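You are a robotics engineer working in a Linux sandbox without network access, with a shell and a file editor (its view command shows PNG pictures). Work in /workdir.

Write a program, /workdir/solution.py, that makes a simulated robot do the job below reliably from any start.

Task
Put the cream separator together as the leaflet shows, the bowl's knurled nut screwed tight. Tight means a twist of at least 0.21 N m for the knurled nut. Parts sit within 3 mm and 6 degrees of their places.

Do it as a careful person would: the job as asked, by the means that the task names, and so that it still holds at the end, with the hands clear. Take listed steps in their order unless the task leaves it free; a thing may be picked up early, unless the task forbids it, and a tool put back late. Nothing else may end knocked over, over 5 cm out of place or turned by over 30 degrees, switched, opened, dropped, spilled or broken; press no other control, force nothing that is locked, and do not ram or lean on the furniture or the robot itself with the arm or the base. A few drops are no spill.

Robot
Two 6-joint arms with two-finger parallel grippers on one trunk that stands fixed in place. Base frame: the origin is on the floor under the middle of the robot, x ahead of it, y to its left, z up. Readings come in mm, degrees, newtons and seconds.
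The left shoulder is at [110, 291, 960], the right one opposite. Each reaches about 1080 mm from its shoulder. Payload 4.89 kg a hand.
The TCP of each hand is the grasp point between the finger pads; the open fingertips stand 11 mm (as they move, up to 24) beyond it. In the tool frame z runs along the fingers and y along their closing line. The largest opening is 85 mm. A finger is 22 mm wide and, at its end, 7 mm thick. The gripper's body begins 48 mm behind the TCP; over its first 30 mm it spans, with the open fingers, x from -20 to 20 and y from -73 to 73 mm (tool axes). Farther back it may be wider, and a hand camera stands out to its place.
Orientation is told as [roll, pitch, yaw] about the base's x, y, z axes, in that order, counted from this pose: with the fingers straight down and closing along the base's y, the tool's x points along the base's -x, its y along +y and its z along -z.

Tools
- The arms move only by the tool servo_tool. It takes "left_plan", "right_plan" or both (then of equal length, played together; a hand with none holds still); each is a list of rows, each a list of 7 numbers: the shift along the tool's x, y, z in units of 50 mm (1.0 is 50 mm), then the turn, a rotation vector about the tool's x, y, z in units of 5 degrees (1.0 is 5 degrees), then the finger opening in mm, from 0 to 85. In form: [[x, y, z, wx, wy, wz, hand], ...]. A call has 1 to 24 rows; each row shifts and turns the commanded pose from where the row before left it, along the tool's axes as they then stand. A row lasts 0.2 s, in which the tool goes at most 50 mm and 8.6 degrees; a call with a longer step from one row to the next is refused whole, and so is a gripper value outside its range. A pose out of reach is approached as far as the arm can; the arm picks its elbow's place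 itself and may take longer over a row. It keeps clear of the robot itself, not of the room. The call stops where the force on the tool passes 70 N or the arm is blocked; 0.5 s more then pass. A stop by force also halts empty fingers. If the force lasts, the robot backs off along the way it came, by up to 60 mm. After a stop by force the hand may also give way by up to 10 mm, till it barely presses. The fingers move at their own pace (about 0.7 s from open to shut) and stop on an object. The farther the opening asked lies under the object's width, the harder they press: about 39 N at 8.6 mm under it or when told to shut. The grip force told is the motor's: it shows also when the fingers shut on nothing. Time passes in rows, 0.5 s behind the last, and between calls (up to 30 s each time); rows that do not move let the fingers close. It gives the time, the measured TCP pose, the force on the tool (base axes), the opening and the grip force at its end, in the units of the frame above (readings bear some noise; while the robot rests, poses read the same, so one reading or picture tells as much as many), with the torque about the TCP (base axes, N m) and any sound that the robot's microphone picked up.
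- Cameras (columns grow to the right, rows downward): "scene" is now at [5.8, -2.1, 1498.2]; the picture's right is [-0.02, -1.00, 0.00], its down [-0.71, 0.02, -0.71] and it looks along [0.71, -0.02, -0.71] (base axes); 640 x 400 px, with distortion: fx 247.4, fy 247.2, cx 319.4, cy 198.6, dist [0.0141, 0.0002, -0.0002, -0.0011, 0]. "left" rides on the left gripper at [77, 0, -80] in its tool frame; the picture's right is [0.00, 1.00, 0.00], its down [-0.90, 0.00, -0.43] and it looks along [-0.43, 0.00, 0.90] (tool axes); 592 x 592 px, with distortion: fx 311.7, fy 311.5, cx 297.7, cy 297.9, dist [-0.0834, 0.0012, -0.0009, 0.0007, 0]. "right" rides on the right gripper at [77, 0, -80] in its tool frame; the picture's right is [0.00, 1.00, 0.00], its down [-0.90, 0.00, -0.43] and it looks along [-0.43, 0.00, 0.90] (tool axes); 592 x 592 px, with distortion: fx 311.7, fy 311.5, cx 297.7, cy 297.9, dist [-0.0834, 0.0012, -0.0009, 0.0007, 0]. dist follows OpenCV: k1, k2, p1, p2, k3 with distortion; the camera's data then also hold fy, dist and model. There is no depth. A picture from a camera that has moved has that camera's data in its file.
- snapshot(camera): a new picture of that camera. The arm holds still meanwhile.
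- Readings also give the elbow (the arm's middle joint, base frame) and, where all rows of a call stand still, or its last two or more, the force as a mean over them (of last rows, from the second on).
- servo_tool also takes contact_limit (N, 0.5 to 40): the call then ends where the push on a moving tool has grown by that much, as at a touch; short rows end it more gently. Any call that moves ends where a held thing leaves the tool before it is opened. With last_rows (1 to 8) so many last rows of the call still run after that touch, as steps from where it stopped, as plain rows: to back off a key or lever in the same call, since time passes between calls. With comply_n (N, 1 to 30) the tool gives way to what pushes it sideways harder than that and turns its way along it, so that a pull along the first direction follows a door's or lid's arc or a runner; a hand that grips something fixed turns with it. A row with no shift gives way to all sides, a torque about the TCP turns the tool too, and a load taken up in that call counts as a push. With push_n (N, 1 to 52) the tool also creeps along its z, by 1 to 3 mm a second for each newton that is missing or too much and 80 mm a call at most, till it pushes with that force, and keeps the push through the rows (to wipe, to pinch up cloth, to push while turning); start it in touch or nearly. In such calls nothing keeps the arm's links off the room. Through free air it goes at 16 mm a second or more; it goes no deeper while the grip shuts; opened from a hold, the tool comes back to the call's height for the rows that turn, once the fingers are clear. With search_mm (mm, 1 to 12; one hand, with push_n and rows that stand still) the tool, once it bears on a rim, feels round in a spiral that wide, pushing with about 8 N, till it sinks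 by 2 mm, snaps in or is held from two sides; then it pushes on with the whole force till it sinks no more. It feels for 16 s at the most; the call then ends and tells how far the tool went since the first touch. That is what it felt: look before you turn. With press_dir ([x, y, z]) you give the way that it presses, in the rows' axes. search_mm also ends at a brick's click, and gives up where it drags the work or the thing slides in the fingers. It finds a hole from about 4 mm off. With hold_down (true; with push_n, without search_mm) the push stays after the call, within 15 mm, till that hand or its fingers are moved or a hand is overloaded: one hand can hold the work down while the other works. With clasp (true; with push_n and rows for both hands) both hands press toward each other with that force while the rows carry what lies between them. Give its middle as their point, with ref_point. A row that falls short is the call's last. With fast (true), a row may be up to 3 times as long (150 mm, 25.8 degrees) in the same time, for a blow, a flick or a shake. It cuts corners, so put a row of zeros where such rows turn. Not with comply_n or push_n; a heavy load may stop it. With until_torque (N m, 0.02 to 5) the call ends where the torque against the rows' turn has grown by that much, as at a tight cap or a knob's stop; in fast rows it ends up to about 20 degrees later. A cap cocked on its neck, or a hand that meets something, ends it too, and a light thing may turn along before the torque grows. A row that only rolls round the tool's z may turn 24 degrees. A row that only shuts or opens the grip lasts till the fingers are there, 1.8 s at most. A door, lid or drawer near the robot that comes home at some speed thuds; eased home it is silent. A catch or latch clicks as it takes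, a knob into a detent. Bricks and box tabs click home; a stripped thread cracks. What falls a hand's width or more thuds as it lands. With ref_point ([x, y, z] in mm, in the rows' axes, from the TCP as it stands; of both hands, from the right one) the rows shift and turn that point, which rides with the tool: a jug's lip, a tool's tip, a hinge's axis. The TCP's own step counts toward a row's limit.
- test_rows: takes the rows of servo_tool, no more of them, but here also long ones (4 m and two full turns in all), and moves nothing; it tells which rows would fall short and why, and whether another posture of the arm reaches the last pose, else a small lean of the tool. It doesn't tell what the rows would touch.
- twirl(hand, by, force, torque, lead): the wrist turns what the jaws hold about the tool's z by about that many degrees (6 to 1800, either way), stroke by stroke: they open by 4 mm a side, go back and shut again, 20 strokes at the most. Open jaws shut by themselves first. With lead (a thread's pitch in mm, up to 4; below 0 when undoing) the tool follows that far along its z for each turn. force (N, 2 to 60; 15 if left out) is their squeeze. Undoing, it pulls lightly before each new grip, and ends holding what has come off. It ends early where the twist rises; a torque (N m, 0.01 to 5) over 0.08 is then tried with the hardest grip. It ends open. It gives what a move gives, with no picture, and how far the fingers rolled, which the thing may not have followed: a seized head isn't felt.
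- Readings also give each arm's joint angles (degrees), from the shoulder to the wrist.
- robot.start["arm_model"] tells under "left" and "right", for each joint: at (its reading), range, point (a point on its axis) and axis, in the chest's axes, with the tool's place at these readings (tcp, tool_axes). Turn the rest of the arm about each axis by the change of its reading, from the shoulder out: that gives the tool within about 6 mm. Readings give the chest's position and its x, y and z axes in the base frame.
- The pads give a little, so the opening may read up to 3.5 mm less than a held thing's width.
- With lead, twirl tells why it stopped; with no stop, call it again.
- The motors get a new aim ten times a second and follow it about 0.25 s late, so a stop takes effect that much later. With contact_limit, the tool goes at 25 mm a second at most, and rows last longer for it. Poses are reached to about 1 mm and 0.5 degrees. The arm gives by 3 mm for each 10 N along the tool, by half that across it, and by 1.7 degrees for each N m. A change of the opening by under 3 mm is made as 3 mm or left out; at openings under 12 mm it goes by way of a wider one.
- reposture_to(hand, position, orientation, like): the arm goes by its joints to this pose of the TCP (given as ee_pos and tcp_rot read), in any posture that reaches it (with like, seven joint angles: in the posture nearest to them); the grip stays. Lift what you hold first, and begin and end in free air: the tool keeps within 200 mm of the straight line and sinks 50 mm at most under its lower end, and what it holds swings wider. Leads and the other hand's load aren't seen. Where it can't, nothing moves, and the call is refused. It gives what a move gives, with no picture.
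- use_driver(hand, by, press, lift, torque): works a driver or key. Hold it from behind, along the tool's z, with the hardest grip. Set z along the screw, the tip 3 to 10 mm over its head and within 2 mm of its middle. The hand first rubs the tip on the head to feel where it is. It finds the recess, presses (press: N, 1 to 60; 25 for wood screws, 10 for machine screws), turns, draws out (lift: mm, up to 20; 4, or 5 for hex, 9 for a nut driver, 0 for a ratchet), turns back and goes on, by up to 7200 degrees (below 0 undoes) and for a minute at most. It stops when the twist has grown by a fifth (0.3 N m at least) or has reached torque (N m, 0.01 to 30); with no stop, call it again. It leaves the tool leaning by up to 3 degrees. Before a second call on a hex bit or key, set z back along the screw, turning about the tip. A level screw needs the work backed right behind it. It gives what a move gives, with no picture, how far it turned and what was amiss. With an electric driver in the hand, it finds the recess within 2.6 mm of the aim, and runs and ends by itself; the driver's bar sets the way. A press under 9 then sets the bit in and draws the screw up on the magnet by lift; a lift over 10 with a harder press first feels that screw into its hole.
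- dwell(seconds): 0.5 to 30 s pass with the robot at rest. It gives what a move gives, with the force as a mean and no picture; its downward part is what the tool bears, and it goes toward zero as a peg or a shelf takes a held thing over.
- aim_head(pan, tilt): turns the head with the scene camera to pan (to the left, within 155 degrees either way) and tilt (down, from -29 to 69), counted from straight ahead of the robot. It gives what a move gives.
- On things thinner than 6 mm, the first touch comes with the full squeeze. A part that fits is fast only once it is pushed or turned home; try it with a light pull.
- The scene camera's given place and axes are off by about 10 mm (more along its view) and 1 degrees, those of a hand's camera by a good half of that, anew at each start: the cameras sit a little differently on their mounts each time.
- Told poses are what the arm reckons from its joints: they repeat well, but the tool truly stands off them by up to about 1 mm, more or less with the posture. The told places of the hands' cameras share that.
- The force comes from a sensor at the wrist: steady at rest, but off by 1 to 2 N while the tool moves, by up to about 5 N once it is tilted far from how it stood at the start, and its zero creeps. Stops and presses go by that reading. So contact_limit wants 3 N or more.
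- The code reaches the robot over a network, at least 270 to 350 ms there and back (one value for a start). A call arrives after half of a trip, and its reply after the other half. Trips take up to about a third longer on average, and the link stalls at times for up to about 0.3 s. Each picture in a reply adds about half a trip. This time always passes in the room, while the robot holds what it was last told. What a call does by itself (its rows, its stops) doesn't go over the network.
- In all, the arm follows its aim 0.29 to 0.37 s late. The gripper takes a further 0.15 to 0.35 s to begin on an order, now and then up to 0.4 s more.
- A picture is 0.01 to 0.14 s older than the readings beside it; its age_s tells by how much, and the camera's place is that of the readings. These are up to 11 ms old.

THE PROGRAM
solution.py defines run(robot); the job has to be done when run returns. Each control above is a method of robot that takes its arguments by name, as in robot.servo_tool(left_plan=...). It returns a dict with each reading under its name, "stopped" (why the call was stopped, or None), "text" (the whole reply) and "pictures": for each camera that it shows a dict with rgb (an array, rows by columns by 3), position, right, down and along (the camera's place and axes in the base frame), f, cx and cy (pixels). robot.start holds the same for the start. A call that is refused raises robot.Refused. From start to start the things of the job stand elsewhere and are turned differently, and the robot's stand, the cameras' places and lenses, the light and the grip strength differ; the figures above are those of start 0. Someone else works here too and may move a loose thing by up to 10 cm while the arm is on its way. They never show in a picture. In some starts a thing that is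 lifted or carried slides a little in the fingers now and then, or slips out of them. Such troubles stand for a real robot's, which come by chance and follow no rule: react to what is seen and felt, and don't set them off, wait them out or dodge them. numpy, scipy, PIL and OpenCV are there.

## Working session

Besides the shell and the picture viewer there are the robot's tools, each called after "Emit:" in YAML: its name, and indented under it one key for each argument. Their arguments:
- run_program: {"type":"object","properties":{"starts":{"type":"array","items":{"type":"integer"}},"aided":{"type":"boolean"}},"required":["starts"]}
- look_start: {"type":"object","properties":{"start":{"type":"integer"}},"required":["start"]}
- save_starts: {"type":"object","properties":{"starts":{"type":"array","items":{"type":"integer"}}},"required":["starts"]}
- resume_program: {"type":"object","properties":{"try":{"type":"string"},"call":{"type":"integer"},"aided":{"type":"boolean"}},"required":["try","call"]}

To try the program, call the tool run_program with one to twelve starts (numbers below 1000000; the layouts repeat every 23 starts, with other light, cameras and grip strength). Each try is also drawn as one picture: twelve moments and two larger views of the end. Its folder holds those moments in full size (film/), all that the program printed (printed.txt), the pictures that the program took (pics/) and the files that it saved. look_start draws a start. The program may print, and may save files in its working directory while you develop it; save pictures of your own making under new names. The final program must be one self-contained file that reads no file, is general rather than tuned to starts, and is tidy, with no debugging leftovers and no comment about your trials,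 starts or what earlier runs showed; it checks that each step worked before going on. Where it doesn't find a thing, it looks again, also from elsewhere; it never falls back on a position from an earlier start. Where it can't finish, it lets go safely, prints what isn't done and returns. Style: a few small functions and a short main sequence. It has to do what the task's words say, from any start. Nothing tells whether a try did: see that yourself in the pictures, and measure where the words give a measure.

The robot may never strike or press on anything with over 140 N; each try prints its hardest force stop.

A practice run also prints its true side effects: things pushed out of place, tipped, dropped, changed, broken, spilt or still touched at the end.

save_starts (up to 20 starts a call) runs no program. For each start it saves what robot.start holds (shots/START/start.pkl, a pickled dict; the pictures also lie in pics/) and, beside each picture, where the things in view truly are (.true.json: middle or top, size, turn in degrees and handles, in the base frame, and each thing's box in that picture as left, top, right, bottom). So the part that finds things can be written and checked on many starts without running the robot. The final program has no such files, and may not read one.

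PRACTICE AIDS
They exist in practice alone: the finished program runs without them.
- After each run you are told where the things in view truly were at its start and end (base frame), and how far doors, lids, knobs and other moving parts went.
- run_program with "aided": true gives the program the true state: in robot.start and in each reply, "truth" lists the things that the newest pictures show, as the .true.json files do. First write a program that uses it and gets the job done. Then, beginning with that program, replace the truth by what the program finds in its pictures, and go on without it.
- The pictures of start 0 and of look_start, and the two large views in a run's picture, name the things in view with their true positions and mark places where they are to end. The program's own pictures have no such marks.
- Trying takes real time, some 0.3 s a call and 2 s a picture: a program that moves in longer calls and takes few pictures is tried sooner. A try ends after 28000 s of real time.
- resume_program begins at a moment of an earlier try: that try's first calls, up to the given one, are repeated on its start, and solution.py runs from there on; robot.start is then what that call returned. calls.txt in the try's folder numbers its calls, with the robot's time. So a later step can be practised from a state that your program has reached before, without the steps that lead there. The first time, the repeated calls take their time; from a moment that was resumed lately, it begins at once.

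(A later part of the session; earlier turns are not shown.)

```bash
cd /workdir && cat src/30_vision.py
```

```text
# ---------------------------------------------------------------- seeing

def fingertip(opening):
    """How far the fingertips stand beyond the TCP at this opening."""
    return np.sqrt(57.15 ** 2 - (opening / 2 - 5.5) ** 2) - 32.85


def mount_pose(mount):
    return Pose(mount[:3], turn(mount[3:]))


def alignment(field, normals):
    """1 where an edge of the picture has this normal, -1 where it runs across."""
    nx, ny = normals[..., 0], normals[..., 1]
    return field[..., 0] * (nx * nx - ny * ny) + field[..., 1] * 2 * nx * ny


class View:
    """A picture of a hand's camera, with colours told relative to the table's green."""

    def __init__(self, picture, arm):
        self.arm, self.tool, self.opening = arm, arm.pose, arm.width
        self.told = Pose(arm.pose.apply(CAMERA_IN_TOOL),
                         np.array([picture[k] for k in ("right", "down", "along")], float).T)
        self.focal = np.array([picture["f"], picture["fy"]])
        self.centre = np.array([picture["cx"], picture["cy"]])
        self.dist = np.array(picture["dist"], float)
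        self.size = np.array(picture["rgb"].shape[1::-1])
        smooth = cv2.GaussianBlur(picture["rgb"].astype(np.float32), (0, 0), 0.8) + 4
        tint = np.log(smooth[..., [0, 2]] / smooth[..., 1:2])
        if arm.green is None:
            table = (tint < -0.04).all(2) & (smooth[..., 1] > 40)
            arm.green = np.median(tint[table], 0), np.median(smooth[table, 1])
        tint -= arm.green[0]
        self.labels = np.argmin([((tint - colour) ** 2).sum(2) for colour in TINTS], 0).astype(np.uint8)
        light = smooth.max(2)
        around = cv2.morphologyEx(light, cv2.MORPH_CLOSE, np.ones((21, 21)))
        self.dark = light < np.minimum(0.62 * around, 0.75 * arm.green[1])
        self.image = smooth * np.float32(95 / arm.green[1])
        gx, gy = (cv2.Sobel(20 * np.sqrt(self.image), -1, *order, scale=1 / 8) for order in ((1, 0), (0, 1)))
        field = np.dstack([(gx * gx - gy * gy).sum(2), 2 * (gx * gy).sum(2)])
        self.field = cv2.GaussianBlur(field / (np.linalg.norm(field, axis=2, keepdims=True) + 25), (0, 0), 0.8)

    def mask(self, colour):
        return self.dark if colour == BLACK else self.labels == colour

    @property
    def eye(self):
        return self.told @ mount_pose(self.arm.mount)

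    def project(self, points, eye=None):
        local = (eye or self.eye).inverse().apply(points)
        flat = (local[..., :2] / np.maximum(local[..., 2:], 1.0)).clip(-1.6, 1.6)
        x, y = flat[..., 0], flat[..., 1]
        k1, k2, p1, p2, k3 = self.dist
        r2 = x * x + y * y
        gain = 1 + r2 * (k1 + r2 * (k2 + r2 * k3))
        return self.centre + self.focal * np.stack([x * gain + 2 * p1 * x * y + p2 * (r2 + 2 * x * x),
                                                    y * gain + 2 * p2 * x * y + p1 * (r2 + 2 * y * y)], -1)

    def on_plane(self, pixels, z):
        matrix = np.array([[self.focal[0], 0, self.centre[0]], [0, self.focal[1], self.centre[1]], [0, 0, 1]])
        flat = cv2.undistortPoints(np.array(pixels, float).reshape(-1, 1, 2), matrix, self.dist)[:, 0]
        rays = np.c_[flat, np.ones(len(flat))] @ self.eye.R.T
        return self.eye.p + rays * (z - self.eye.p[2]) / np.minimum(rays[:, 2:], -1e-3)

    def at(self, image, pixels):
        spots = np.round(pixels).astype(int).clip(0, self.size - 1)
        return image[spots[..., 1], spots[..., 0]]

    def shows(self, points):
        """Which points lie in the picture and not behind the gripper."""
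        pixels = self.project(points)
        seen = ((pixels > 4) & (pixels < self.size - 5)).all(-1)
        eye, local = (self.tool.inverse().apply(p) for p in (self.eye.p, points))
        half, tip = self.opening / 2, fingertip(self.opening) + 1
        for low, high in (((-13, half - 1, -30), (13, half + 14, tip)), ((-13, -half - 14, -30), (13, 1 - half, tip)),
                          ((-20, -75, -150), (20, 75, -24))):
            with np.errstate(divide="ignore", invalid="ignore"):
                a, b = (low - eye) / (local - eye), (high - eye) / (local - eye)
            enter, leave = np.minimum(a, b).max(-1), np.maximum(a, b).min(-1)
            seen &= ~((enter < leave) & (enter < 1) & (leave > 0))
        return seen

    def covered(self, things, margin=3):
        """The mask of what these parts cover."""
        mask = np.zeros(self.size[::-1], np.uint8)
        for shape, pose in things:
            rings = np.vstack([circle(max(r + margin, 0), z, 24) for r, z in shape.section])
            cv2.fillConvexPoly(mask, cv2.convexHull(self.project(pose.apply(rings)).astype(np.int32)), 1)
        return mask > 0

    def normals(self, points, tangents):
        pixels = self.project(points)
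        along = unit(self.project(points + 0.2 * tangents) - pixels)
        return pixels, np.stack([along[..., 1], -along[..., 0]], -1)

    def edges(self, pixels, normals, window):
        """Offset along each normal to the best edge within the window, and that edge's strength."""
        offsets = np.arange(-np.ceil(window) - 1, np.ceil(window) + 1.1, 0.5)
        across = normals[:, ::-1] * [-1, 1]
        lines = [((pixels + k * across)[:, None] + offsets[:, None] * normals[:, None]).astype(np.float32)
                 for k in (-1.5, 0, 1.5)]
        profile = sum(cv2.remap(self.image, line, None, cv2.INTER_CUBIC) for line in lines) / 3
        slope = np.linalg.norm(profile[:, 2:] - profile[:, :-2], axis=2)
        before, here, after, offsets = slope[:, :-2], slope[:, 1:-1], slope[:, 2:], offsets[2:-2]
        peaks = here * (here >= before) * (here >= after)
        best = np.arange(len(pixels)), (np.sqrt(peaks) * np.exp(-(offsets / window) ** 2)).argmax(1)
        bend = np.minimum(before[best] - 2 * here[best] + after[best], -1e-6)
        return offsets[best[1]] + (0.25 * (before[best] - after[best]) / bend).clip(-0.5, 0.5), peaks[best]


def visible(view, shape, pose, points, screens=()):
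    """Which of a part's own points show; screens are other (shape, pose) pairs in the way."""
    world = pose.apply(points)
    seen = view.shows(world)
    for other, place in ((shape, pose), *screens):
        local, eye = (place.inverse().apply(p) for p in (world, view.eye.p))
        if other is not shape or place is not pose:
            ahead = np.linalg.norm(local, axis=1, keepdims=True) - other.radius - other.height / 2
            local = local + unit(eye - local) * np.maximum(ahead, 0)
        seen &= ~other.hides(local, eye)
    return seen


@dataclass
class Trace:
    """Edges in a view that go with points of a part."""
    view: View
    points: np.ndarray
    pixels: np.ndarray
    normals: np.ndarray
    weights: np.ndarray

    def errors(self, pose, eye=None):
        return ((self.view.project(pose.apply(self.points), eye) - self.pixels) * self.normals).sum(1)


def trace(view, shape, pose, window, screens=()):
    points, tangents = shape.outline(pose.inverse().apply(view.eye.p))
    seen = visible(view, shape, pose, points, screens)
    if seen.sum() < 15:
        return None
    pixels, normals = view.normals(pose.apply(points[seen]), tangents[seen] @ pose.R.T)
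    offsets, strength = view.edges(pixels, normals, window)
    return Trace(view, points[seen], pixels + offsets[:, None] * normals, normals, ((strength - 2) / 7).clip(0, 1))


@dataclass
class Sighting:
    pose: Pose
    match: float
    colour: float
    share: float

    @property
    def worth(self):
        return self.match * min(self.colour / 0.7, 1) * min(self.share / 0.6, 1)


def best_of(sightings):
    return max(sightings, key=lambda sighting: sighting.worth, default=None)


def appraise(found, shape, pose, screens):
    """The shares of a part's edges that are matched, of its faces that have its colour, and of it that shows."""
    view, eye = found.view, pose.inverse().apply(found.view.eye.p)
    aligned = alignment(unit(view.at(view.field, found.pixels)), found.normals) > 0.75
    hits = (np.abs(found.errors(pose)) < 0.9) * aligned * np.minimum(2 * found.weights, 1)
    patches = shape.patches[visible(view, shape, pose, shape.patches, screens)]
    colours = view.at(view.mask(shape.colour), view.project(pose.apply(patches)))
    bare = ~shape.hides(shape.outline(eye)[0], eye)
    return hits.mean(), colours.sum() / max(len(colours), 4), len(hits) / max(bare.sum(), 1)


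def fit(views, shape, start, shift=(5, 5, 0), tilt=(0, 0, 0), screens=(), windows=(4, 2.5, 1.5, 1.5), frame=None):
    """Fits a part's edges to the pictures; it may be off by so much along and about the axes of the frame."""
    def posed(change):
        return frame @ Pose(change[:3], turn(change[3:])) @ local

    def errors(change):
        return np.concatenate([found.errors(posed(change)) for found in traces])

    frame = frame or upright(*start.p)
    local, change = frame.inverse() @ start, np.zeros(6)
    prior = np.diag(1 / np.square(np.r_[shift, tilt] + 0.01))
    for window in windows:
        traces = [found for view in views if (found := trace(view, shape, posed(change), window, screens))]
        if not traces:
            return Sighting(start, 0, 0, 0)
        for _ in range(2):
            misses = errors(change)
            slopes = np.stack([(errors(change + d) - misses) * 100 for d in np.eye(6) / 100], 1)
            weighted = slopes.T * np.concatenate([found.weights for found in traces]) / (1 + (3 * misses / window) ** 2)
            change -= np.linalg.solve(weighted @ slopes + prior, weighted @ misses + prior @ change)
    return Sighting(posed(change), *np.mean([appraise(found, shape, posed(change), screens) for found in traces], 0))


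def hunt(view, shape, start, shift, tilt, screens=(), frame=None):
    """Like fit, for a part that may be far off: tries many poses by chance and narrows down on the likeliest."""
    frame = frame or upright(*start.p)
    seen = fit([view], shape, start, np.minimum(shift, 2), np.minimum(tilt, 3), screens, frame=frame)
    points, tangents = shape.outline(start.inverse().apply(view.eye.p))
    shown = np.flatnonzero(visible(view, shape, start, points, screens))
    if seen.match > 0.72 or len(shown) < 15:
        return seen
    local, shown = frame.inverse() @ start, shown[::len(shown) // 80 + 1]
    points, tangents = local.apply(points[shown]), tangents[shown] @ local.R.T
    chance, others = np.random.default_rng(0), []
    for reach in (0.3, 0.6, 1.0):
        changes = np.zeros((1, 6))
        for scale, blur in ((reach, 5), (0.3 * reach, 3), (0.1, 1.5), (0.03, 0.5)):
            changes = chance.choice(changes, 1500) + scale * np.r_[shift, tilt] * chance.standard_normal((1500, 6))
            turns = Rotation.from_rotvec(changes[:, 3:], degrees=True).as_matrix().transpose(0, 2, 1)
            moved = frame.apply(points @ turns + changes[:, None, :3])
            pixels, normals = view.normals(moved, tangents @ turns @ frame.R.T)
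            scores = alignment(view.at(cv2.GaussianBlur(view.field, (0, 0), blur), pixels), normals).mean(1)
            changes = changes[np.argsort(-scores)[:60]]
        others += [fit([view], shape, frame @ Pose(change[:3], turn(change[3:])) @ local,
                       np.minimum(shift, 2), np.minimum(tilt, 3), screens, frame=frame) for change in changes[:2]]
    other = best_of(others)
    return other if other.worth > seen.worth + 0.03 else seen


def edge_scores(view, shape, places):
    """How well the picture's edges run along those of the standing part, for many places at once."""
    pixels, normals = view.normals(places[:, None] + shape.points[::2], shape.tangents[::2])
    return alignment(view.at(view.field, pixels), normals).mean(1)


def lying_peg(head, bearing, on_edge):
    """The peg on the table with its head here and its tip toward the bearing."""
    rise = 19.3 if on_edge else 7.2
    axes = turn(bearing * UP) @ turn([0, np.degrees((rise - 6.1) / 106) - 90, 0]) @ turn((0 if on_edge else 90) * UP)
    return Pose(np.r_[head[:2], TABLE + rise] - axes @ PEG.HEAD, axes)


def fit_lying_peg(view, pose, screens=(), windows=(4, 2.5, 1.5, 1.5)):
    return fit([view], PEG, pose, (5, 5, 0), (0, 0, 4), screens, windows, upright(*pose.apply(PEG.HEAD)))


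def search_peg(view, centre, span, allowed):
    """Sightings of the lying peg: a red bar with a wide end and nothing red beside it."""
    red = view.mask(RED)
    heads = view.on_plane(np.r_[np.argwhere(red[::2, ::2])[:, ::-1] * 2, [view.centre]], TABLE + 12)
    heads = heads[np.unique(np.round(heads / 3), axis=0, return_index=True)[1]]
    heads = heads[(np.linalg.norm(heads[:, :2] - centre[:2], axis=1) < 1.4 * span + 110) & allowed(heads)]
    if not len(heads):
        return []
    inside = [(x, 0, -6) for x in range(14, 108, 10)] + [(0, y, 0) for y in (-6, 0, 6)]
    outside = [(x, y, -8) for x in range(30, 110, 15) for y in (-13, 13)] + [(122, 0, -8), (-20, 0, -5)]
    bearings = np.arange(0, 360, 3)

    def share(marks, bearing):
        return view.at(red, view.project(heads[:, None] + np.array(marks) @ turn(bearing * UP).T)).mean(1)

    scores = np.array([share(inside, bearing) - share(outside, bearing) for bearing in bearings])
    row, column = np.unravel_index(scores.argmax(), scores.shape)
    if scores.max() < 0.45:
        return []
    ends = (heads[column], bearings[row]), (heads[column] + 100 * towards(bearings[row]), bearings[row] + 180)
    seen = [fit_lying_peg(view, lying_peg(head + slide * towards(bearing), bearing, on_edge), (), (6, 4, 2.5, 1.5))
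            for (head, bearing), slide, on_edge in product(ends, (-7, 0, 7), (False, True))]
    return sorted(seen, key=lambda sighting: -sighting.worth)[:2]


def search(view, shape, centre, span, foot, most, allowed=lambda places: np.ones(len(places), bool)):
    """Sightings of a part that rests at the height foot within span mm of a place, the best first."""
    if shape is PEG:
        return search_peg(view, centre, span, allowed)
    step = max(2 * (view.eye.p[2] - foot - shape.height / 2) / view.focal[0], 1.0)
    offsets = np.arange(-span, span + step, step)
    places = np.stack(np.meshgrid(centre[0] + offsets, centre[1] + offsets, [foot]), -1).reshape(-1, 3)
    near = np.pad(cv2.dilate(view.mask(shape.colour).astype(np.uint8), np.ones((3, 3)))[1:-1, 1:-1], 1)
    for patches, share in ((shape.patches[:12:6], 0.4), (shape.patches[::2], 0.5)):
        shares = in_chunks(lambda some: view.at(near, view.project(some[:, None] + patches)).mean(1), places)
        places = places[shares > share]
    places = places[view.shows(places + shape.height * UP) & allowed(places)]
    if not len(places):
        return []
    scores = in_chunks(lambda some: edge_scores(view, shape, some), places)
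    sightings = []
    while len(sightings) < most and scores.max() > 0.1:
        best = places[scores.argmax()]
        sightings.append(fit([view], shape, upright(*best), (5, 5, 1)))
        scores[np.linalg.norm(places - best, axis=1) < 0.7 * shape.radius] = 0
    return sorted(sightings, key=lambda sighting: -sighting.worth)


def attitudes(count):
    """Attitudes whose z axes are spread evenly all round, and whose x axes are level."""
    tilts = np.degrees(np.arccos(np.linspace(1, -1, count)))
    return [turn(137.5 * i * UP) @ turn([tilt, 0, 0]) for i, tilt in enumerate(tilts)]


def match_map(view, field, shape, pose, shifts):
    """How well the picture's edges run along the part's outline when that is shifted by so many pixels."""
    eye = pose.inverse().apply(view.eye.p)
    points, tangents = (marks[::2] for marks in shape.outline(eye))
    bare = ~shape.hides(points, eye)
    pixels, normals = view.normals(pose.apply(points[bare]), tangents[bare] @ pose.R.T)
    return alignment(view.at(field, pixels + shifts[:, None]), normals).sum(1) / (bare.sum() + 30)


def locate(views, shape, centre, screens):
    """The likeliest sighting of a part that lies in any attitude, with its middle near this place."""
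    middles = centre + (20 + shape.radius / 3) * np.array(list(product(np.linspace(-1, 1, 25), repeat=3)))
    middle, fields, shifts = shape.height / 2 * UP, [], []
    for view in views:
        fields.append(cv2.GaussianBlur(view.field * ~view.covered(screens, -2)[..., None], (0, 0), 2))
        pixels = 3 * np.round((view.project(middles) - view.project(centre)) / 3)
        shifts.append(np.unique(pixels, axis=0, return_inverse=True))
    guesses = []
    for axes in attitudes(400)[:200 if shape is SEAL else None]:
        scores = sum(match_map(view, field, shape, Pose(centre - axes @ middle, axes), distinct)[index.ravel()]
                     for view, field, (distinct, index) in zip(views, fields, shifts))
        guesses.append((scores.max(), Pose(middles[scores.argmax()] - axes @ middle, axes)))
    poses = []
    for _, pose in sorted(guesses, key=lambda guess: -guess[0]):
        if len(poses) < 25 and all(angle_between(pose.R[:, 2], other.R[:, 2]) > 12 for other in poses):
            poses.append(pose)
    seen = [fit(views, shape, pose, (5, 5, 5), (8, 8, 8), (), (6, 4, 3, 2, 1.5), upright(*pose.apply(middle)))
            for pose in poses]
    log('  locate', [(round(Thing(shape, s.pose).tilt), round(s.match, 2)) for s in sorted(seen, key=lambda s: -s.match)[:8]]) #DBG
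    return max(seen, key=lambda sighting: sighting.match)


def calibrate(arm, sightings):
    """Finds how the camera sits on its mount from (view, shape, pose, key); one key is one standing part."""
    keys = list({key: pose.p.copy() for _, _, pose, key in sightings}.items())
    index = {key: i for i, (key, _) in enumerate(keys)}
    values = np.r_[arm.mount, np.ravel([place[:2] for _, place in keys])]

    def standing(values, shape, key):
        return upright(*values[6 + 2 * index[key]:8 + 2 * index[key]], shape.rest)

    def residuals(values):
        errors = [t.errors(standing(values, shape, key), t.view.told @ mount_pose(values[:6])) * t.weights
                  for t, shape, key in traces if t]
        return np.concatenate(errors + [values[:6] / [6, 6, 8, 0.6, 0.6, 0.6]])

    traces = [(trace(view, shape, pose, 2), shape, key) for view, shape, pose, key in sightings]
    for loss in ("soft_l1", "cauchy"):
        solution = least_squares(residuals, values, loss=loss, f_scale=0.5, x_scale="jac", max_nfev=25)
        values = solution.x
        arm.mount = values[:6]
        traces = [(trace(view, shape, standing(values, shape, key), 1.5), shape, key)
                  for view, shape, _, key in sightings]
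    return values[6:8]
```

```bash
cd /workdir && cat src/40_bench.py
```

```text
# ---------------------------------------------------------------- what stands where

@dataclass(eq=False)
class Thing:
    shape: Shape
    pose: Pose

    def __iter__(self):
        return iter((self.shape, self.pose))

    @property
    def middle(self):
        return self.pose.apply(self.shape.height / 2 * UP)

    @property
    def tilt(self):
        return angle_between(self.pose.R[:, 2], UP)

    @property
    def fallen(self):
        """Whether the part lies otherwise than it does at rest on the table."""
        if self.shape is PEG:
            return abs(self.tilt - 87) > 6 or self.pose.p[2] > TABLE + 9
        return self.tilt > 6

    @property
    def skin(self):
        """Points all over the part."""
        return self.pose.apply(np.vstack([self.shape.skin, PIPES.get(self.shape, np.zeros((0, 3)))]))


def best_turn(views, thing, marks, radii=None, screens=(), period=360):
    """The turn at which a row of marks shows the part's colour, and edges at these radii; and how well it does."""
    shape, pose = thing
    angles = np.arange(0, period, 0.5)
    local = np.array([marks @ turn(angle * UP).T for angle in angles])
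    points = pose.apply(local)
    along = unit(points[:, -1:] - points[:, :1])
    votes, counts = np.zeros((2, len(angles)))
    for view in views:
        seen = visible(view, shape, pose, local.reshape(-1, 3), screens).reshape(len(angles), -1)
        right = view.at(view.mask(shape.colour), view.project(points))
        if radii is not None:
            side = radii[:, None] * unit(np.cross(along, view.eye.p - points))
            pixels, normals = view.normals(np.array([points + side, points - side]), along)
            right = (0.4 + 0.6 * right) * alignment(view.at(view.field, pixels), normals).mean(0)
        votes, counts = votes + (seen * right).sum(1), counts + seen.sum(1)
    share = votes / np.maximum(counts, len(marks) * 0.7)
    near = np.arange(-24, 25)
    peak = max(range(len(angles)), key=lambda i: share[(i + near[22:-22]) % len(angles)].sum())
    weights = np.maximum(share[(peak + near) % len(angles)] - 0.5 * share[peak], 0)
    return angles[peak] + 0.5 * near @ weights / max(weights.sum(), 1e-6), share[peak]


def largest(mask, least):
    """The largest patch of a mask, without what is narrower than least cells."""
    labels = ndimage.label(ndimage.binary_opening(mask, np.ones((least, least))))[0]
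    return ((labels == np.bincount(labels[labels > 0], minlength=1).argmax()) & (labels > 0)).astype(np.uint8)


def distance_map(mask):
    """For cells of 5 mm, the distance from the mask; below 0 within it."""
    outside, inside = (cv2.distanceTransform(m, cv2.DIST_L2, 5).clip(0, 400) for m in (1 - mask, mask))
    return 5 * (outside - inside)


def left_end(views):
    """How far the table reaches to the left, where it meets the wall."""
    ys = np.arange(300, 900, 2.0)
    cells = np.stack(np.meshgrid(np.arange(650, 1150, 10.0), ys, [TABLE]), -1)[:, :, 0]
    green = np.any([view.shows(cells) & view.at(view.mask(GREEN), view.project(cells)) for view in views], 0)
    return ys[green.mean(1) > 0.3].max(initial=500)


class Bench:
    """The table, the housing with what is built on it, and the loose parts."""

    def __init__(self, views, centre):
        self.housing = Thing(HOUSING, upright(*centre, TABLE))
        feet = np.vstack([np.array([[98, 0, 6], [101, 0, 6]]) @ turn(a * UP).T for a in (60, 180, 300)])
        self.facing = (best_turn(views, self.housing, feet, period=120)[0] + 60) % 120 - 60
        self.stack, self.loose, self.stands = [self.housing], [], []
        self.last_seen, self.tried, self.used, self.searches = {}, [], [], 0
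        self.cells = np.stack(np.meshgrid(np.arange(400, 1400, 5.0), np.arange(-900, 900, 5.0), [TABLE]), -1)[:, :, 0]
        top = largest(self.seen_as(views, GREEN), 5)
        self.inland = -distance_map(cv2.fillConvexPoly(top, cv2.convexHull(cv2.findNonZero(top)), 1))
        self.to_leaflet = self.to_board = self.left_end = None

    def map_board(self):
        """Maps the board and its three rows of three stands from the parts that rest on them."""
        places = np.array([thing.pose.p for thing in self.loose if thing.shape.rest > TABLE])
        steps = [heading(b - a) for a, b in product(places, places) if abs(apart(a, b) - 85) < 5]
        if not steps:
            raise Trouble("the board with the discs is not to be seen")
        axes = turn(np.degrees(np.angle(np.exp(4j * np.radians(steps)).sum())) / 4 * UP)
        board = Pose(axes @ ((places @ axes).min(0) + (places @ axes).max(0)) / 2, axes).at_height(TABLE)
        self.to_board = np.abs(board.inverse().apply(self.cells)[..., :2]).max(-1) - 125
        self.stands = [Thing(BAR, board @ upright(x, 0, 0)) for x in range(55, 116, 15)]
        self.stands += [Thing(STAND, board @ upright(x, y, 0)) for x, y in product((-85, 0, 85), repeat=2) if y or x < 85]

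    def map_leaflet(self, views):
        """Maps the part of the table that the leaflet stands on and hides."""
        tall = self.seen_as(views, GREY) & ~self.seen_as(views, GREEN)
        self.to_leaflet = distance_map(largest(tall & (self.to_board > 10) & (self.inland > 15), 9))

    @property
    def things(self):
        return self.stack + self.loose

    def missing(self, shape):
        return COUNTS[shape] - sum(thing.shape is shape for thing in self.things)

    def forget(self, thing):
        self.loose.remove(thing)
        self.last_seen[thing.shape] = thing.middle

    def seated(self, shape):
        return next(thing for thing in self.stack if thing.shape is shape)

    def goals(self, seat):
        """The poses in which a part may end on its seat."""
        return [upright(*self.seated(seat.guide).pose.p[:2], seat.height, self.facing + yaw) for yaw in seat.yaws]

    def ahead_of(self, seat):
        """The bench as it will be when the turn of this part of the tower comes."""
        later = copy(self)
        for earlier in TOWER[:TOWER.index(seat)]:
            if all(thing.shape is not earlier.shape for thing in self.stack):
                later.stack = later.stack + [Thing(earlier.shape, later.goals(earlier)[0])]
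                later.loose = [thing for thing in later.loose if thing.shape is not earlier.shape]
        return later

    def seen_as(self, views, colour):
        """Which cells some view shows in this colour, known parts left aside."""
        return np.any([view.shows(self.cells) & view.at(view.mask(colour) & ~view.covered(self.things),
                                                        view.project(self.cells)) for view in views], 0)

    def lookup(self, grid, points):
        index = np.round((points[..., :2] - self.cells[0, 0, :2]) / 5).astype(int)
        return grid[index[..., 1].clip(0, grid.shape[0] - 1), index[..., 0].clip(0, grid.shape[1] - 1)]

    def on_stand(self, places):
        return np.any([apart(places, stand.pose.p) < 6 for stand in self.stands], 0)

    def room_for(self, shape, places, level=TABLE):
        """At which places a part can rest at this level, and is not in another's place."""
        free = self.lookup(self.inland, places) > 5
        if self.stands and shape is not PEG:
            free &= self.on_stand(places) if level > TABLE else self.lookup(self.to_board, places) > 0
        for thing in [self.housing] + self.loose:
            if thing.shape is not PEG:
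                least = 0.8 * sum(45 if s is TANK else s.radius for s in (thing.shape, shape))
                free &= apart(places, thing.pose.p) > least
        return free

    def screens(self, view, point, but=None):
        """The parts that may stand between the camera and a point."""
        def near(thing):
            line, offset = (view.eye.p - point)[:2], (thing.pose.p - point)[:2]
            share = np.clip(offset @ line / max(line @ line, 1), 0, 1)
            return np.linalg.norm(offset - share * line) < thing.shape.radius + 60
        return [thing for thing in self.things if thing is not but and thing.shape.height > 40 and near(thing)]

    def refit(self, view, thing, windows=(4, 2.5, 1.5, 1.5), but=None):
        """A sighting of a thing that rests about where it is thought to."""
        screens = self.screens(view, thing.middle, but or thing)
        if thing.shape is PEG:
            return fit_lying_peg(view, thing.pose, screens, windows)
        seen = fit([view], *thing, (4, 4, 0.3), screens=screens, windows=windows)
        seen.pose = Pose(seen.pose.at_height(thing.pose.p[2]).p, thing.pose.R)
        return seen

    def judge(self, views, thing, unseen=0.0):
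        """How well the views agree that a thing is there; its pose is taken from the best of them."""
        seen = [self.refit(view, thing, (3, 1.5)) for view in views if view.shows(thing.middle + 10 * UP)]
        seen = sorted((s for s in seen if s.share > 0.4), key=lambda s: -s.worth)[:2]
        if not seen:
            return unseen
        thing.pose = seen[0].pose
        return np.mean([s.worth for s in seen]) * (0.8 + 0.1 * len(seen))

    def suspects(self, views, shape, level):
        """What looks like a part at rest at this level, in any of the views."""
        found = []
        for view in views:
            for seen in search(view, shape, view.on_plane(view.centre, TABLE)[0], 400, level, self.missing(shape) + 2,
                               lambda places: self.room_for(shape, places, level)):
                thing = Thing(shape, seen.pose if shape is PEG else upright(*seen.pose.p[:2], level))
                if seen.worth > 0.35 and all(np.linalg.norm(thing.middle - other.middle) > 4 for other in found):
                    found.append(thing)
        return found

    def take_stock(self, views, shapes=COUNTS, least=0.45):
        """Adds the parts that the views show at rest and that are not known yet."""
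        for shape in filter(self.missing, shapes):
            levels = {shape.rest, TABLE} if self.stands else {shape.rest}
            found = [(self.judge(views, thing), level, thing)
                     for level in levels for thing in self.suspects(views, shape, level)]
            for worth, level, thing in sorted(found, key=lambda entry: -entry[0]):
                log('  stock', shape.name, thing.middle, round(worth, 2)) if worth > 0.3 else None #DBG
                if self.missing(shape) and worth > least and self.room_for(shape, thing.middle[None], level)[0]:
                    self.align(views, thing)
                    self.loose.append(thing)

    def align(self, views, thing):
        """Turns a spout's x along its pipe; false if the views do not show that."""
        if thing.shape not in PIPES:
            return True
        others = [other for other in self.things if other is not thing and other.shape.radius > 40]
        yaw, share = best_turn(views, thing, PIPES[thing.shape], PIPE_RADII, others)
        log('  pipe', thing.shape.name, round(heading(thing.pose.R[:, 0]), 1), 'by', round(wrap(yaw), 1), round(share, 2)) #DBG
        if share > 0.3:
            thing.pose = thing.pose @ upright(0, 0, 0, yaw)
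        return share > 0.3

    def odd_patches(self, view, shape):
        """The mask of what has a part's colour and lies over the table, and is no known thing."""
        alike = [thing for thing in self.things if shape.colour in (thing.shape.colour, BLACK)]
        known = view.covered(alike) | view.covered([self.housing])
        known &= ~view.covered([thing for thing in self.stack if thing.shape is TANK and shape is PEG], -8)
        pixels = np.r_[np.argwhere(view.mask(shape.colour) & ~known), [(0, 0)]]
        ground = view.on_plane(pixels[:, ::-1], TABLE)
        odd = (self.lookup(self.inland, ground) > 0) & view.shows(ground)
        odd &= self.lookup(self.to_leaflet, ground) > (10 if shape.colour == GREY else -25)
        mask = np.zeros(known.shape, np.uint8)
        mask[tuple(pixels[odd].T)] = 1
        if shape is not SEAL:
            mask = cv2.morphologyEx(mask, cv2.MORPH_OPEN, np.ones((5, 5)))
        for patch in cv2.findContours(cv2.dilate(mask, np.ones((7, 7))), cv2.RETR_EXTERNAL, cv2.CHAIN_APPROX_SIMPLE)[0]:
            if len(patch) > 8:
                cv2.fillConvexPoly(mask, cv2.convexHull(patch), 1)
        return mask > 0, known

    def strays(self, views, shape, near):
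        """Places where several views show something that may be this part, the likeliest first."""
        cells = self.cells[::2, ::2, None] + np.arange(6, 330, 12)[:, None] * UP
        room = np.any([apart(cells, thing.middle) < thing.shape.radius for thing in self.stack], 0)
        room |= cells[..., 2] < TABLE + 2 * shape.radius + 50
        room &= np.minimum(self.lookup(self.inland, cells), self.lookup(self.to_leaflet, cells)) > 0
        ayes, noes = np.zeros((2, room.sum()))
        for view in views:
            shown, pixels = view.shows(cells[room]), view.project(cells[room])
            odd, known = (view.at(mask, pixels) for mask in self.odd_patches(view, shape))
            ayes, noes = ayes + (shown & odd), noes + (shown & ~odd & ~known)
        solid = np.zeros(room.shape, bool)
        solid[room] = (ayes >= 2) & (noes <= ayes / 3)
        labels, count = ndimage.label(solid)
        lumps = [cells[labels == label] for label in range(1, count + 1)]
        lumps = [lump for lump in lumps if len(lump) > min(shape.radius ** 2 * shape.height / 3000, 20) + 1]
        log('  strays', [(l.mean(0).round().tolist(), len(l)) for l in lumps][:9]) #DBG
        lumps.sort(key=lambda lump: (apart(lump.mean(0), near) + 150) / min(len(lump), 2 * shape.radius) ** 0.5)
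        return [lump.mean(0) for lump in lumps]

    def off_leaflet(self, points):
        """How far points are in front of the leaflet, which leans back."""
        return self.lookup(self.to_leaflet, points) + 0.2 * (points[:, 2] - TABLE)

    def clearance(self, points, but=None):
        """The least distance of points from the other parts, the stands, the leaflet and the wall."""
        gaps = [np.maximum(self.off_leaflet(points), points[:, 2] - LEAFLET), self.left_end + 25 - points[:, 1]]
        if but is None or but.skin[:, 2].min() < BOARD - 3:
            gaps.append(np.maximum(self.lookup(self.to_board, points), points[:, 2] - BOARD))
        for thing in self.things + self.stands:
            local = thing.pose.inverse().apply(points)
            if thing is not but:
                gaps.append(thing.shape.distance(local))
            if thing.shape in PIPES:
                offsets = local[:, None] - PIPES[thing.shape]
                gaps.append(np.maximum(np.linalg.norm(offsets[..., :2], axis=2), offsets[..., 2]).min(1) - 10)
        return np.min(gaps)

    def headroom(self, points):
        """How far points may sink and still pass over everything; loose parts may have been moved a little."""
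        tops = np.where(self.off_leaflet(points) < 8, LEAFLET, TABLE + 45)
        for thing in self.things:
            skin, middle = thing.skin, thing.middle
            near = apart(points, middle) < apart(skin, middle).max() + (20 if thing in self.stack else 100)
            tops[near] = np.maximum(tops[near], skin[:, 2].max())
        return (points[:, 2] - tops).min() - 20


# ---------------------------------------------------------------- the first look round

def sight_housing(view, centre, span):
    """The housing in a view whose camera may sit some way off its told place."""
    seen = [s for rise in range(-21, 22, 3) for s in search(view, HOUSING, centre, span, TABLE + rise, most=1)]
    seen = [fit([view], HOUSING, s.pose, (5, 5, 5), (0.3, 0.3, 0)) for s in sorted(seen, key=lambda s: -s.worth)[:4]]
    return best_of(s for s in seen if s.worth > 0.55)


def park(arm, height=1100.0):
    """Takes an arm out of the other's way."""
    aside = arm.reachable(Pose(np.array([500, 480 * arm.sign, max(height, arm.pose.p[2])]), tool_axes(0)))
    if apart(arm.pose.p, aside.p) > 25 or arm.pose.p[2] < height - 10:
        arm.roam(arm.pose.at_height(aside.p[2]), aside)


def view_from(arm, pose):
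    arm.opening = 85.0
    arm.roam(pose)
    return arm.look()


def overview(arm, shift=0.0, height=1090.0):
    """Views of this arm's half of the table, the last one toward its middle."""
    return [view_from(arm, Pose(np.array([x + shift, y * arm.sign + shift, height]), tool_axes(0, lean)))
            for x, y, lean in ((630, 440, 0), (850, 400, 20), (760, 100, 5))]


def view_housing(arm, views):
    """Looks at the housing from several sides, which shows where it is and how the camera sits."""
    for retry in (0, -60, 60):
        seen = sight_housing((overview(arm, retry) if retry else views)[-1], (780, 0), 280)
        if seen is None:
            continue
        bearing = arm.bearing(seen.pose.p) + retry / 3
        above = arm.reachable(Pose(seen.pose.at_height(990).p, tool_axes(bearing)))
        close = [view_from(arm, Pose(above.p - drop * UP, tool_axes(bearing + yaw)))
                 for drop, yaw in ((0, 0), (70, -100), (70, 0), (70, 100))]
        sightings = [(view, HOUSING, s.pose, HOUSING) for view in close if (s := sight_housing(view, seen.pose.p, 30))]
        arm.roam(above)
        if len(sightings) >= 3:
            return close, calibrate(arm, sightings)
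    raise Trouble("the housing is not to be seen")


def calibrate_on_parts(arm, bench, views):
    """Finds how the arm's camera sits from all the standing parts that it saw; returns the housing's place."""
    sightings = [(view, thing, fit([view], *thing, (5, 5, 1), screens=bench.screens(view, thing.pose.p, thing)))
                 for thing in bench.things for view in views if view.arm is arm and thing.shape is not PEG]
    return calibrate(arm, [(view, thing.shape, seen.pose, thing) for view, thing, seen in sightings if seen.worth > 0.6])


def survey(arms):
    """Finds the housing, the loose parts and the fixtures, and calibrates both hand cameras on them."""
    wide, close = [], []
    park(arms[1])
    arms[0].left_limit = left_end([view_from(arms[0], Pose(np.array([630, 320, 1090.0]), tool_axes(0)))]) - 50
    for arm in arms:
        wide += overview(arm)
        views, centre = view_housing(arm, wide)
        close += views
        park(arm)
    bench = Bench(wide + close, centre)
    bench.take_stock(wide + close[::4])
    bench.housing.pose = upright(*np.mean([calibrate_on_parts(arm, bench, wide + close) for arm in arms], 0), TABLE)
    for thing in bench.loose:
        bench.judge(wide + close, thing)
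    bench.take_stock(wide + close[::4])
    for arm, shift in product(arms, (50, -50)):
        if any(bench.missing(shape) for shape in COUNTS if shape.rest > TABLE):
            bench.take_stock(overview(arm, shift))
            park(arm)
    bench.map_board()
    bench.map_leaflet(wide + close)
    bench.left_end = left_end(wide + close)
    arms[0].left_limit = bench.left_end - 30
    log('left end', bench.left_end) #DBG
    return bench
```

```bash
cd /workdir && cat src/50_hands.py
```

```text
# ---------------------------------------------------------------- planning a move

@dataclass
class Grip:
    """The width between the pads, where they bear on a part and how far the fingertips reach past that place."""
    width: float
    height: float
    depth: float
    floor: float
    play: float
    offset: float = 0.0
    roll: float = 0.0
    press: float = 0.0

    def tool(self, yaw, lean, side=0):
        """The tool's pose in the part's frame, with the fingertips no lower than the floor."""
        axes = tool_axes(yaw, lean, -self.roll * side)
        tips = self.height * UP + side * self.offset * towards(yaw + 90) + self.depth * axes[:, 2]
        if self.press and lean:
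            tips += 8 * towards(yaw)
        tool = Pose(tips - fingertip(self.width) * axes[:, 2], axes)
        return tool.shifted(max(self.floor - self.lowest(tool), 0) * UP)

    def lowest(self, tool):
        """The height of the lowest corner of the fingertips."""
        return tool.apply(fingertip(self.width) * UP)[2] - np.abs(tool.R[2, :2]) @ [11, self.width / 2 + 7]


GRIPS = {BASE: Grip(17.6, 62, 14, 35, 20), SEAL: Grip(6, 2, 4.5, -8, 9, 31.8, 15), DISC: Grip(56, 1, 4, -8, 12),
         TOP_DISC: Grip(25, 26, 7, 18, 16), HOOD: Grip(34, 49, 8, 40, 18), NUT: Grip(31.6, 8, 6, 1.5, 14),
         SKIM: Grip(4.5, 55, 5, 45, 10, 60.3), CREAM: Grip(4.8, 42, 7, 28, 12, 60.3),
         CHAMBER: Grip(59.2, 32, 12, 14, 16), FLOAT: Grip(12.8, 25, 7, 17.5, 10),
         TANK: Grip(7.5, 88, 14, 62, 20, 84.6, 13)}
FLAT_GRIPS = {DISC: Grip(56, 1, 1, 3, 6, press=25), SEAL: Grip(6, 2, 1, 3, 10, 31.8, press=10)}
GIRTH_GRIPS = {shape: Grip(2 * shape.radius, height, 8, -np.inf, 15)
               for shape, height in {BASE: 5, DISC: 1, TOP_DISC: 1, HOOD: 11, NUT: 6, FLOAT: 6}.items()}
BOWL_GRIP, PIPE_GRIP = Grip(68, 12, 9, -5, 17), Grip(18.5, 0, 8, -8, 30)
CAMERA_BOX = np.array([(x, y, z) for x, z in ((58, -66), (71, -72), (85, -79), (98, -85), (105, -115))
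                       for y in (-24, 0, 24)])
FLANGE, NUT_DOWN, CEILING = 850.0, 906.5, 1250.0
PITCH, TWIST = 1.5, 0.35


def hull(opening):
    """Points on the outside of the gripper, its camera and the wrist, in the tool's frame."""
    half, tip = opening / 2, fingertip(opening)
    corners = np.array([(11, half, tip), (11, half + 7, tip), (11, half + 9, tip - 20), (13, half + 14, tip - 38),
                        (18, half / 2 + 48, -45), (20, half / 4 + 63, -72), (35, 38, -100), (42, 42, -230)])
    side = np.vstack([np.linspace(a, b, 3 + int(abs(a[2] - b[2]) / 15)) for a, b in zip(corners, corners[1:])])
    body = [side * [a, b, 1] for a, b in product((-1, 0, 1), (-1, 1))] + [side[-12:] * [a, 0, 1] for a in (-1, 1)]
    return np.vstack(body + [CAMERA_BOX, list(product((-20, 0, 20), (-25, 0, 25), (-48,)))])


def peg_grasps(peg):
    """The lying peg is taken by its head or, to be laid elsewhere, by its shaft."""
    grips = [(along, Grip(11.5, 0, 4.5, 0, 9, roll=12)) for along in (25, 50, 75)]
    if not peg.fallen:
        grips.append((110, Grip(14.2 if abs(peg.pose.R[2, 0]) > 0.5 else 37.4, 2, 8, 0, 10)))
    for (along, grip), flip, lean, side in product(grips, (0, 180), range(-60, 46, 5), (-1, 0, 1)):
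        place = peg.pose.apply(along * UP)
        if grip.roll or not side:
            tool = replace(grip, floor=TABLE + 1 - place[2]).tool(heading(peg.pose.R[:, 2]) + flip, lean, side)
            yield abs(lean) / 3 + 8 * abs(side), grip, tool.shifted(place)


def fallen_grasps(thing):
    """A fallen part is taken from any side, where it is usually held or round its widest place."""
    usual, ground = GRIPS[thing.shape], max(thing.skin[:, 2].min(), TABLE)
    ways = [(usual, lean) for lean in (range(-45, 46, 15) if usual.offset else range(-90, 91, 10))]
    if thing.shape in GIRTH_GRIPS:
        ways += [(GIRTH_GRIPS[thing.shape], lean) for lean in range(50, 311, 10)]
    for (grip, lean), side, yaw in product(ways, (-1, 1) if usual.offset else (0,), range(0, 360, 15)):
        tool = thing.pose @ grip.tool(yaw, lean, side)
        sunk = max(ground + 0.5 - grip.lowest(tool), 0)
        if sunk < min(grip.depth - 2, 5):
            cost = angle_between(tool.R[:, 2], -UP) / 3 + 40 * abs(tool.R[2, 1]) + 2 * sunk
            yield cost, grip, tool.shifted(sunk * UP)


def standing_grasps(thing):
    """A standing part is taken from above; a thin one that lies flat, with the very tips of the fingers."""
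    flat = thing.shape in FLAT_GRIPS and thing.pose.p[2] < BOARD + 4
    grip, leans = (FLAT_GRIPS[thing.shape], (0, 10, 20)) if flat else (GRIPS[thing.shape], (0, 6, 12, 18, 24, 30, 38, 45))
    for lean, side, yaw in product(leans, (-1, 1) if grip.offset else (0,), range(0, 360, 10)):
        yield lean * (4 if flat else 1), grip, thing.pose @ grip.tool(yaw, lean, side)


def grasps(thing):
    """Ways to take a thing, as (cost, grip, tool pose)."""
    if thing.shape is PEG:
        return peg_grasps(thing)
    return fallen_grasps(thing) if thing.fallen else standing_grasps(thing)


@dataclass
class Plan:
    """How an arm is to take a thing and bring it to a goal; held is the thing's pose in the tool's frame."""
    arm: Arm
    thing: Thing
    grip: Grip
    held: Pose
    goal: Pose
    cost: float

    def tool(self, pose):
        return pose @ self.held.inverse()

    @property
    def carried(self):
        return Thing(self.thing.shape, self.arm.pose @ self.held)

    @property
    def gripped(self):
        return -3.5 < self.arm.width - self.grip.width < 3


def strain(arm, tool, rise):
    """How awkward a pose is for an arm; infinite where it cannot take it and rise from it."""
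    if tool.R[2, 2] > -0.3 or tool.apply(CAMERA_BOX)[:, 2].min() < TABLE + 10:
        return np.inf
    spare = arm.spare(tool.shifted(rise * UP))
    spare = min(spare, arm.spare(tool)) if spare > 3 else spare
    twist = abs(wrap(heading(tool.R[:, 1]) - 90 - arm.bearing(tool.p)))
    return max(20 - spare, 0) + twist / 15 if spare > 3 else np.inf


def crowding(arm, bench, tool, opening, but):
    """How near the hand and the arm come to other things; infinite where they would touch."""
    points = hull(opening)
    gap = min(bench.clearance(tool.apply(points), but), bench.clearance(arm.links(tool)) - 55,
              tool.apply(points[points[:, 2] < -30])[:, 2].min() - TABLE)
    return 2 * max(12 - gap, 0) if gap > 1.5 else np.inf


def rises_clear(arm, bench, tool, load, but):
    """Whether the hand gets past the tower when it rises from here, though the arm has to draw it in."""
    top = max(thing.skin[:, 2].max() for thing in bench.stack) + 80
    return all(bench.clearance(pose.apply(load), but) > 8 for pose in arm.column(tool, tool.p[2] + 60, top)
               if apart(pose.p, tool.p) > 3)


def hindrance(plan, bench, pose):
    """How much other things are in the way of a plan's hand when the thing has this pose."""
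    tool, opening = plan.tool(pose), plan.grip.width + plan.grip.play
    cost = crowding(plan.arm, bench, tool, opening, plan.thing)
    load = np.vstack([hull(opening), Thing(plan.thing.shape, plan.held).skin])
    return cost if cost < np.inf and rises_clear(plan.arm, bench, tool, load, plan.thing) else np.inf


def staleness(arm, bench, tool):
    """A way that was tried in vain counts against those like it."""
    return 15 * sum(other is arm and np.linalg.norm(turn_vector(axes.T @ tool.R)) < 25 for other, axes in bench.tried)


def plan_move(arms, bench, thing, goals, rise=45):
    """The easiest way to take a thing and to bring it down from rise mm above one of goals(grip, held)."""
    def ending(goal):
        askew = 0 if thing.shape is PEG else angle_between(goal.R[:, 2], UP)
        return replace(plan, goal=goal, cost=plan.cost + askew + strain(arm, plan.tool(goal), rise))

    lift = 45 if thing.middle[2] < TABLE + 70 else rise
    ways = [(cost + strain(arm, tool, lift), arm, grip, tool) for cost, grip, tool in grasps(thing) for arm in arms]
    best = Plan(None, thing, None, None, None, np.inf)
    for cost, arm, grip, tool in sorted(ways, key=lambda way: way[0]):
        if cost >= best.cost:
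            break
        plan = Plan(arm, thing, grip, tool.inverse() @ thing.pose, None, cost + staleness(arm, bench, tool))
        plans = sorted(map(ending, goals(grip, plan.held)), key=lambda some: some.cost)[:6]
        taking = hindrance(plan, bench, thing.pose) if plans and plans[0].cost < best.cost else np.inf
        for plan in plans:
            plan.cost += taking
            if plan.cost < best.cost and apart(plan.goal.p, bench.housing.pose.p) > 50:
                plan.cost += hindrance(plan, bench, plan.goal)
            best = plan if plan.cost < best.cost else best
    return best if best.arm else None


def plan_seating(arms, bench, thing, seat):
    """A plan that brings a thing to its seat, held from above and so that the camera sees it."""
    def goals(grip, held):
        least, most = (0.48, 0.83) if thing.shape is PEG else (-0.3, 0.72)
        fits = least < -held.R[0, 2] < most and held.R[2, 2] < 0 and not (thing.shape is PEG and grip.roll)
        return bench.goals(seat) if fits else []
    return plan_move(arms, bench, thing, goals, seat.entry + 12 - seat.height)


def resting_places(bench, thing):
    """Poses for a thing on free parts of the table, the roomiest and handiest first."""
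    poses = []
    for x, y, yaw in product(range(640, 900, 40), range(-520, 560, 40), range(0, 360, 30)):
        if thing.shape is PEG:
            pose = lying_peg(np.array([x, y]), yaw, abs(thing.pose.R[2, 0]) > 0.5)
        elif yaw == 0 or thing.shape in PIPES:
            pose = upright(x, y, TABLE, yaw)
        else:
            continue
        skin = Thing(thing.shape, pose).skin
        room = min(bench.clearance(skin), bench.lookup(bench.inland, skin).min(),
                   apart(pose.p, bench.housing.pose.p) - 170, *(apart(pose.p, place) - 90 for place in bench.used))
        if room > 15:
            poses.append((apart(pose.p, thing.pose.p) / 10 - min(room, 70 if thing.fallen else 45), pose))
    return [pose for _, pose in sorted(poses, key=lambda pair: pair[0])]


def lowered(shape, axes, gap):
    """The pose of a part in this attitude with its middle over the origin and its lowest point gap mm high."""
    tipped = Thing(shape, Pose(0 * UP, axes))
    return tipped.pose.shifted((gap - tipped.skin[:, 2].min()) * UP - tipped.middle * [1, 1, 0])


def ways_down(thing, place, held):
    """The poses in which a thing so held may be put down at a place: upright, or else askew, to fall upright."""
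    shape, fingers, poses = thing.shape, held.R[2], []
    if shape is PEG:
        return [place]
    tilts = {max(angle_between(fingers, -UP) - lean, 0) for lean in (range(30, 71, 10) if thing.fallen else (90,))}
    for tilt in (tilt for tilt in tilts if tilt < 0.78 * heading([0.42 * shape.height, shape.radius])):
        pose = lowered(shape, turn(tilt * unit(np.cross(fingers, -UP))), 8 * (tilt > 0))
        lift = max(12 - (pose @ held.inverse()).apply(CAMERA_BOX)[:, 2].min(), 0)
        yaws = range(0, 1 if shape in PIPES else 360, 20) if lift < 22 * (tilt > 0) + 1 else ()
        poses += [place @ upright(0, 0, lift, yaw) @ pose for yaw in yaws]
    return poses


def handy_places(arms, bench, thing, seat):
    """A few places, well apart, from which a thing at rest could be taken to its seat."""
    later, places = bench.ahead_of(seat) if seat in TOWER else bench, []
    for rank, place in enumerate(resting_places(bench, thing)[:150]):
        if len(places) < 5 and all(apart(place.p, other.p) > 80 for other in places):
            onward = plan_seating(arms, later, Thing(thing.shape, place), seat)
            if onward and onward.cost < 25 + rank / 4:
                places.append(place)
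                yield place


def plan_shift(arms, bench, thing, seat):
    """A plan that lays a thing where it can be taken for its seat; failing that, where it can be turned over."""
    def setting_down(room, thing, place):
        return plan_move(arms, room, thing, lambda grip, held: ways_down(thing, place, held))

    others, places = copy(bench), []
    others.loose, others.tried = [other for other in bench.loose if other is not thing], []
    for place in handy_places(arms, others, thing, seat):
        if plan := setting_down(bench, thing, place):
            return plan
        places.append(place)
    for place in places if thing.fallen else ():
        poses = [place @ upright(0, 0, 0, yaw) @ lowered(thing.shape, thing.pose.R, 1) for yaw in range(0, 360, 30)]
        plan = plan_move(arms, bench, thing, lambda grip, held: poses)
        if plan and setting_down(others, Thing(thing.shape, plan.goal), place):
            return plan
    return None
```

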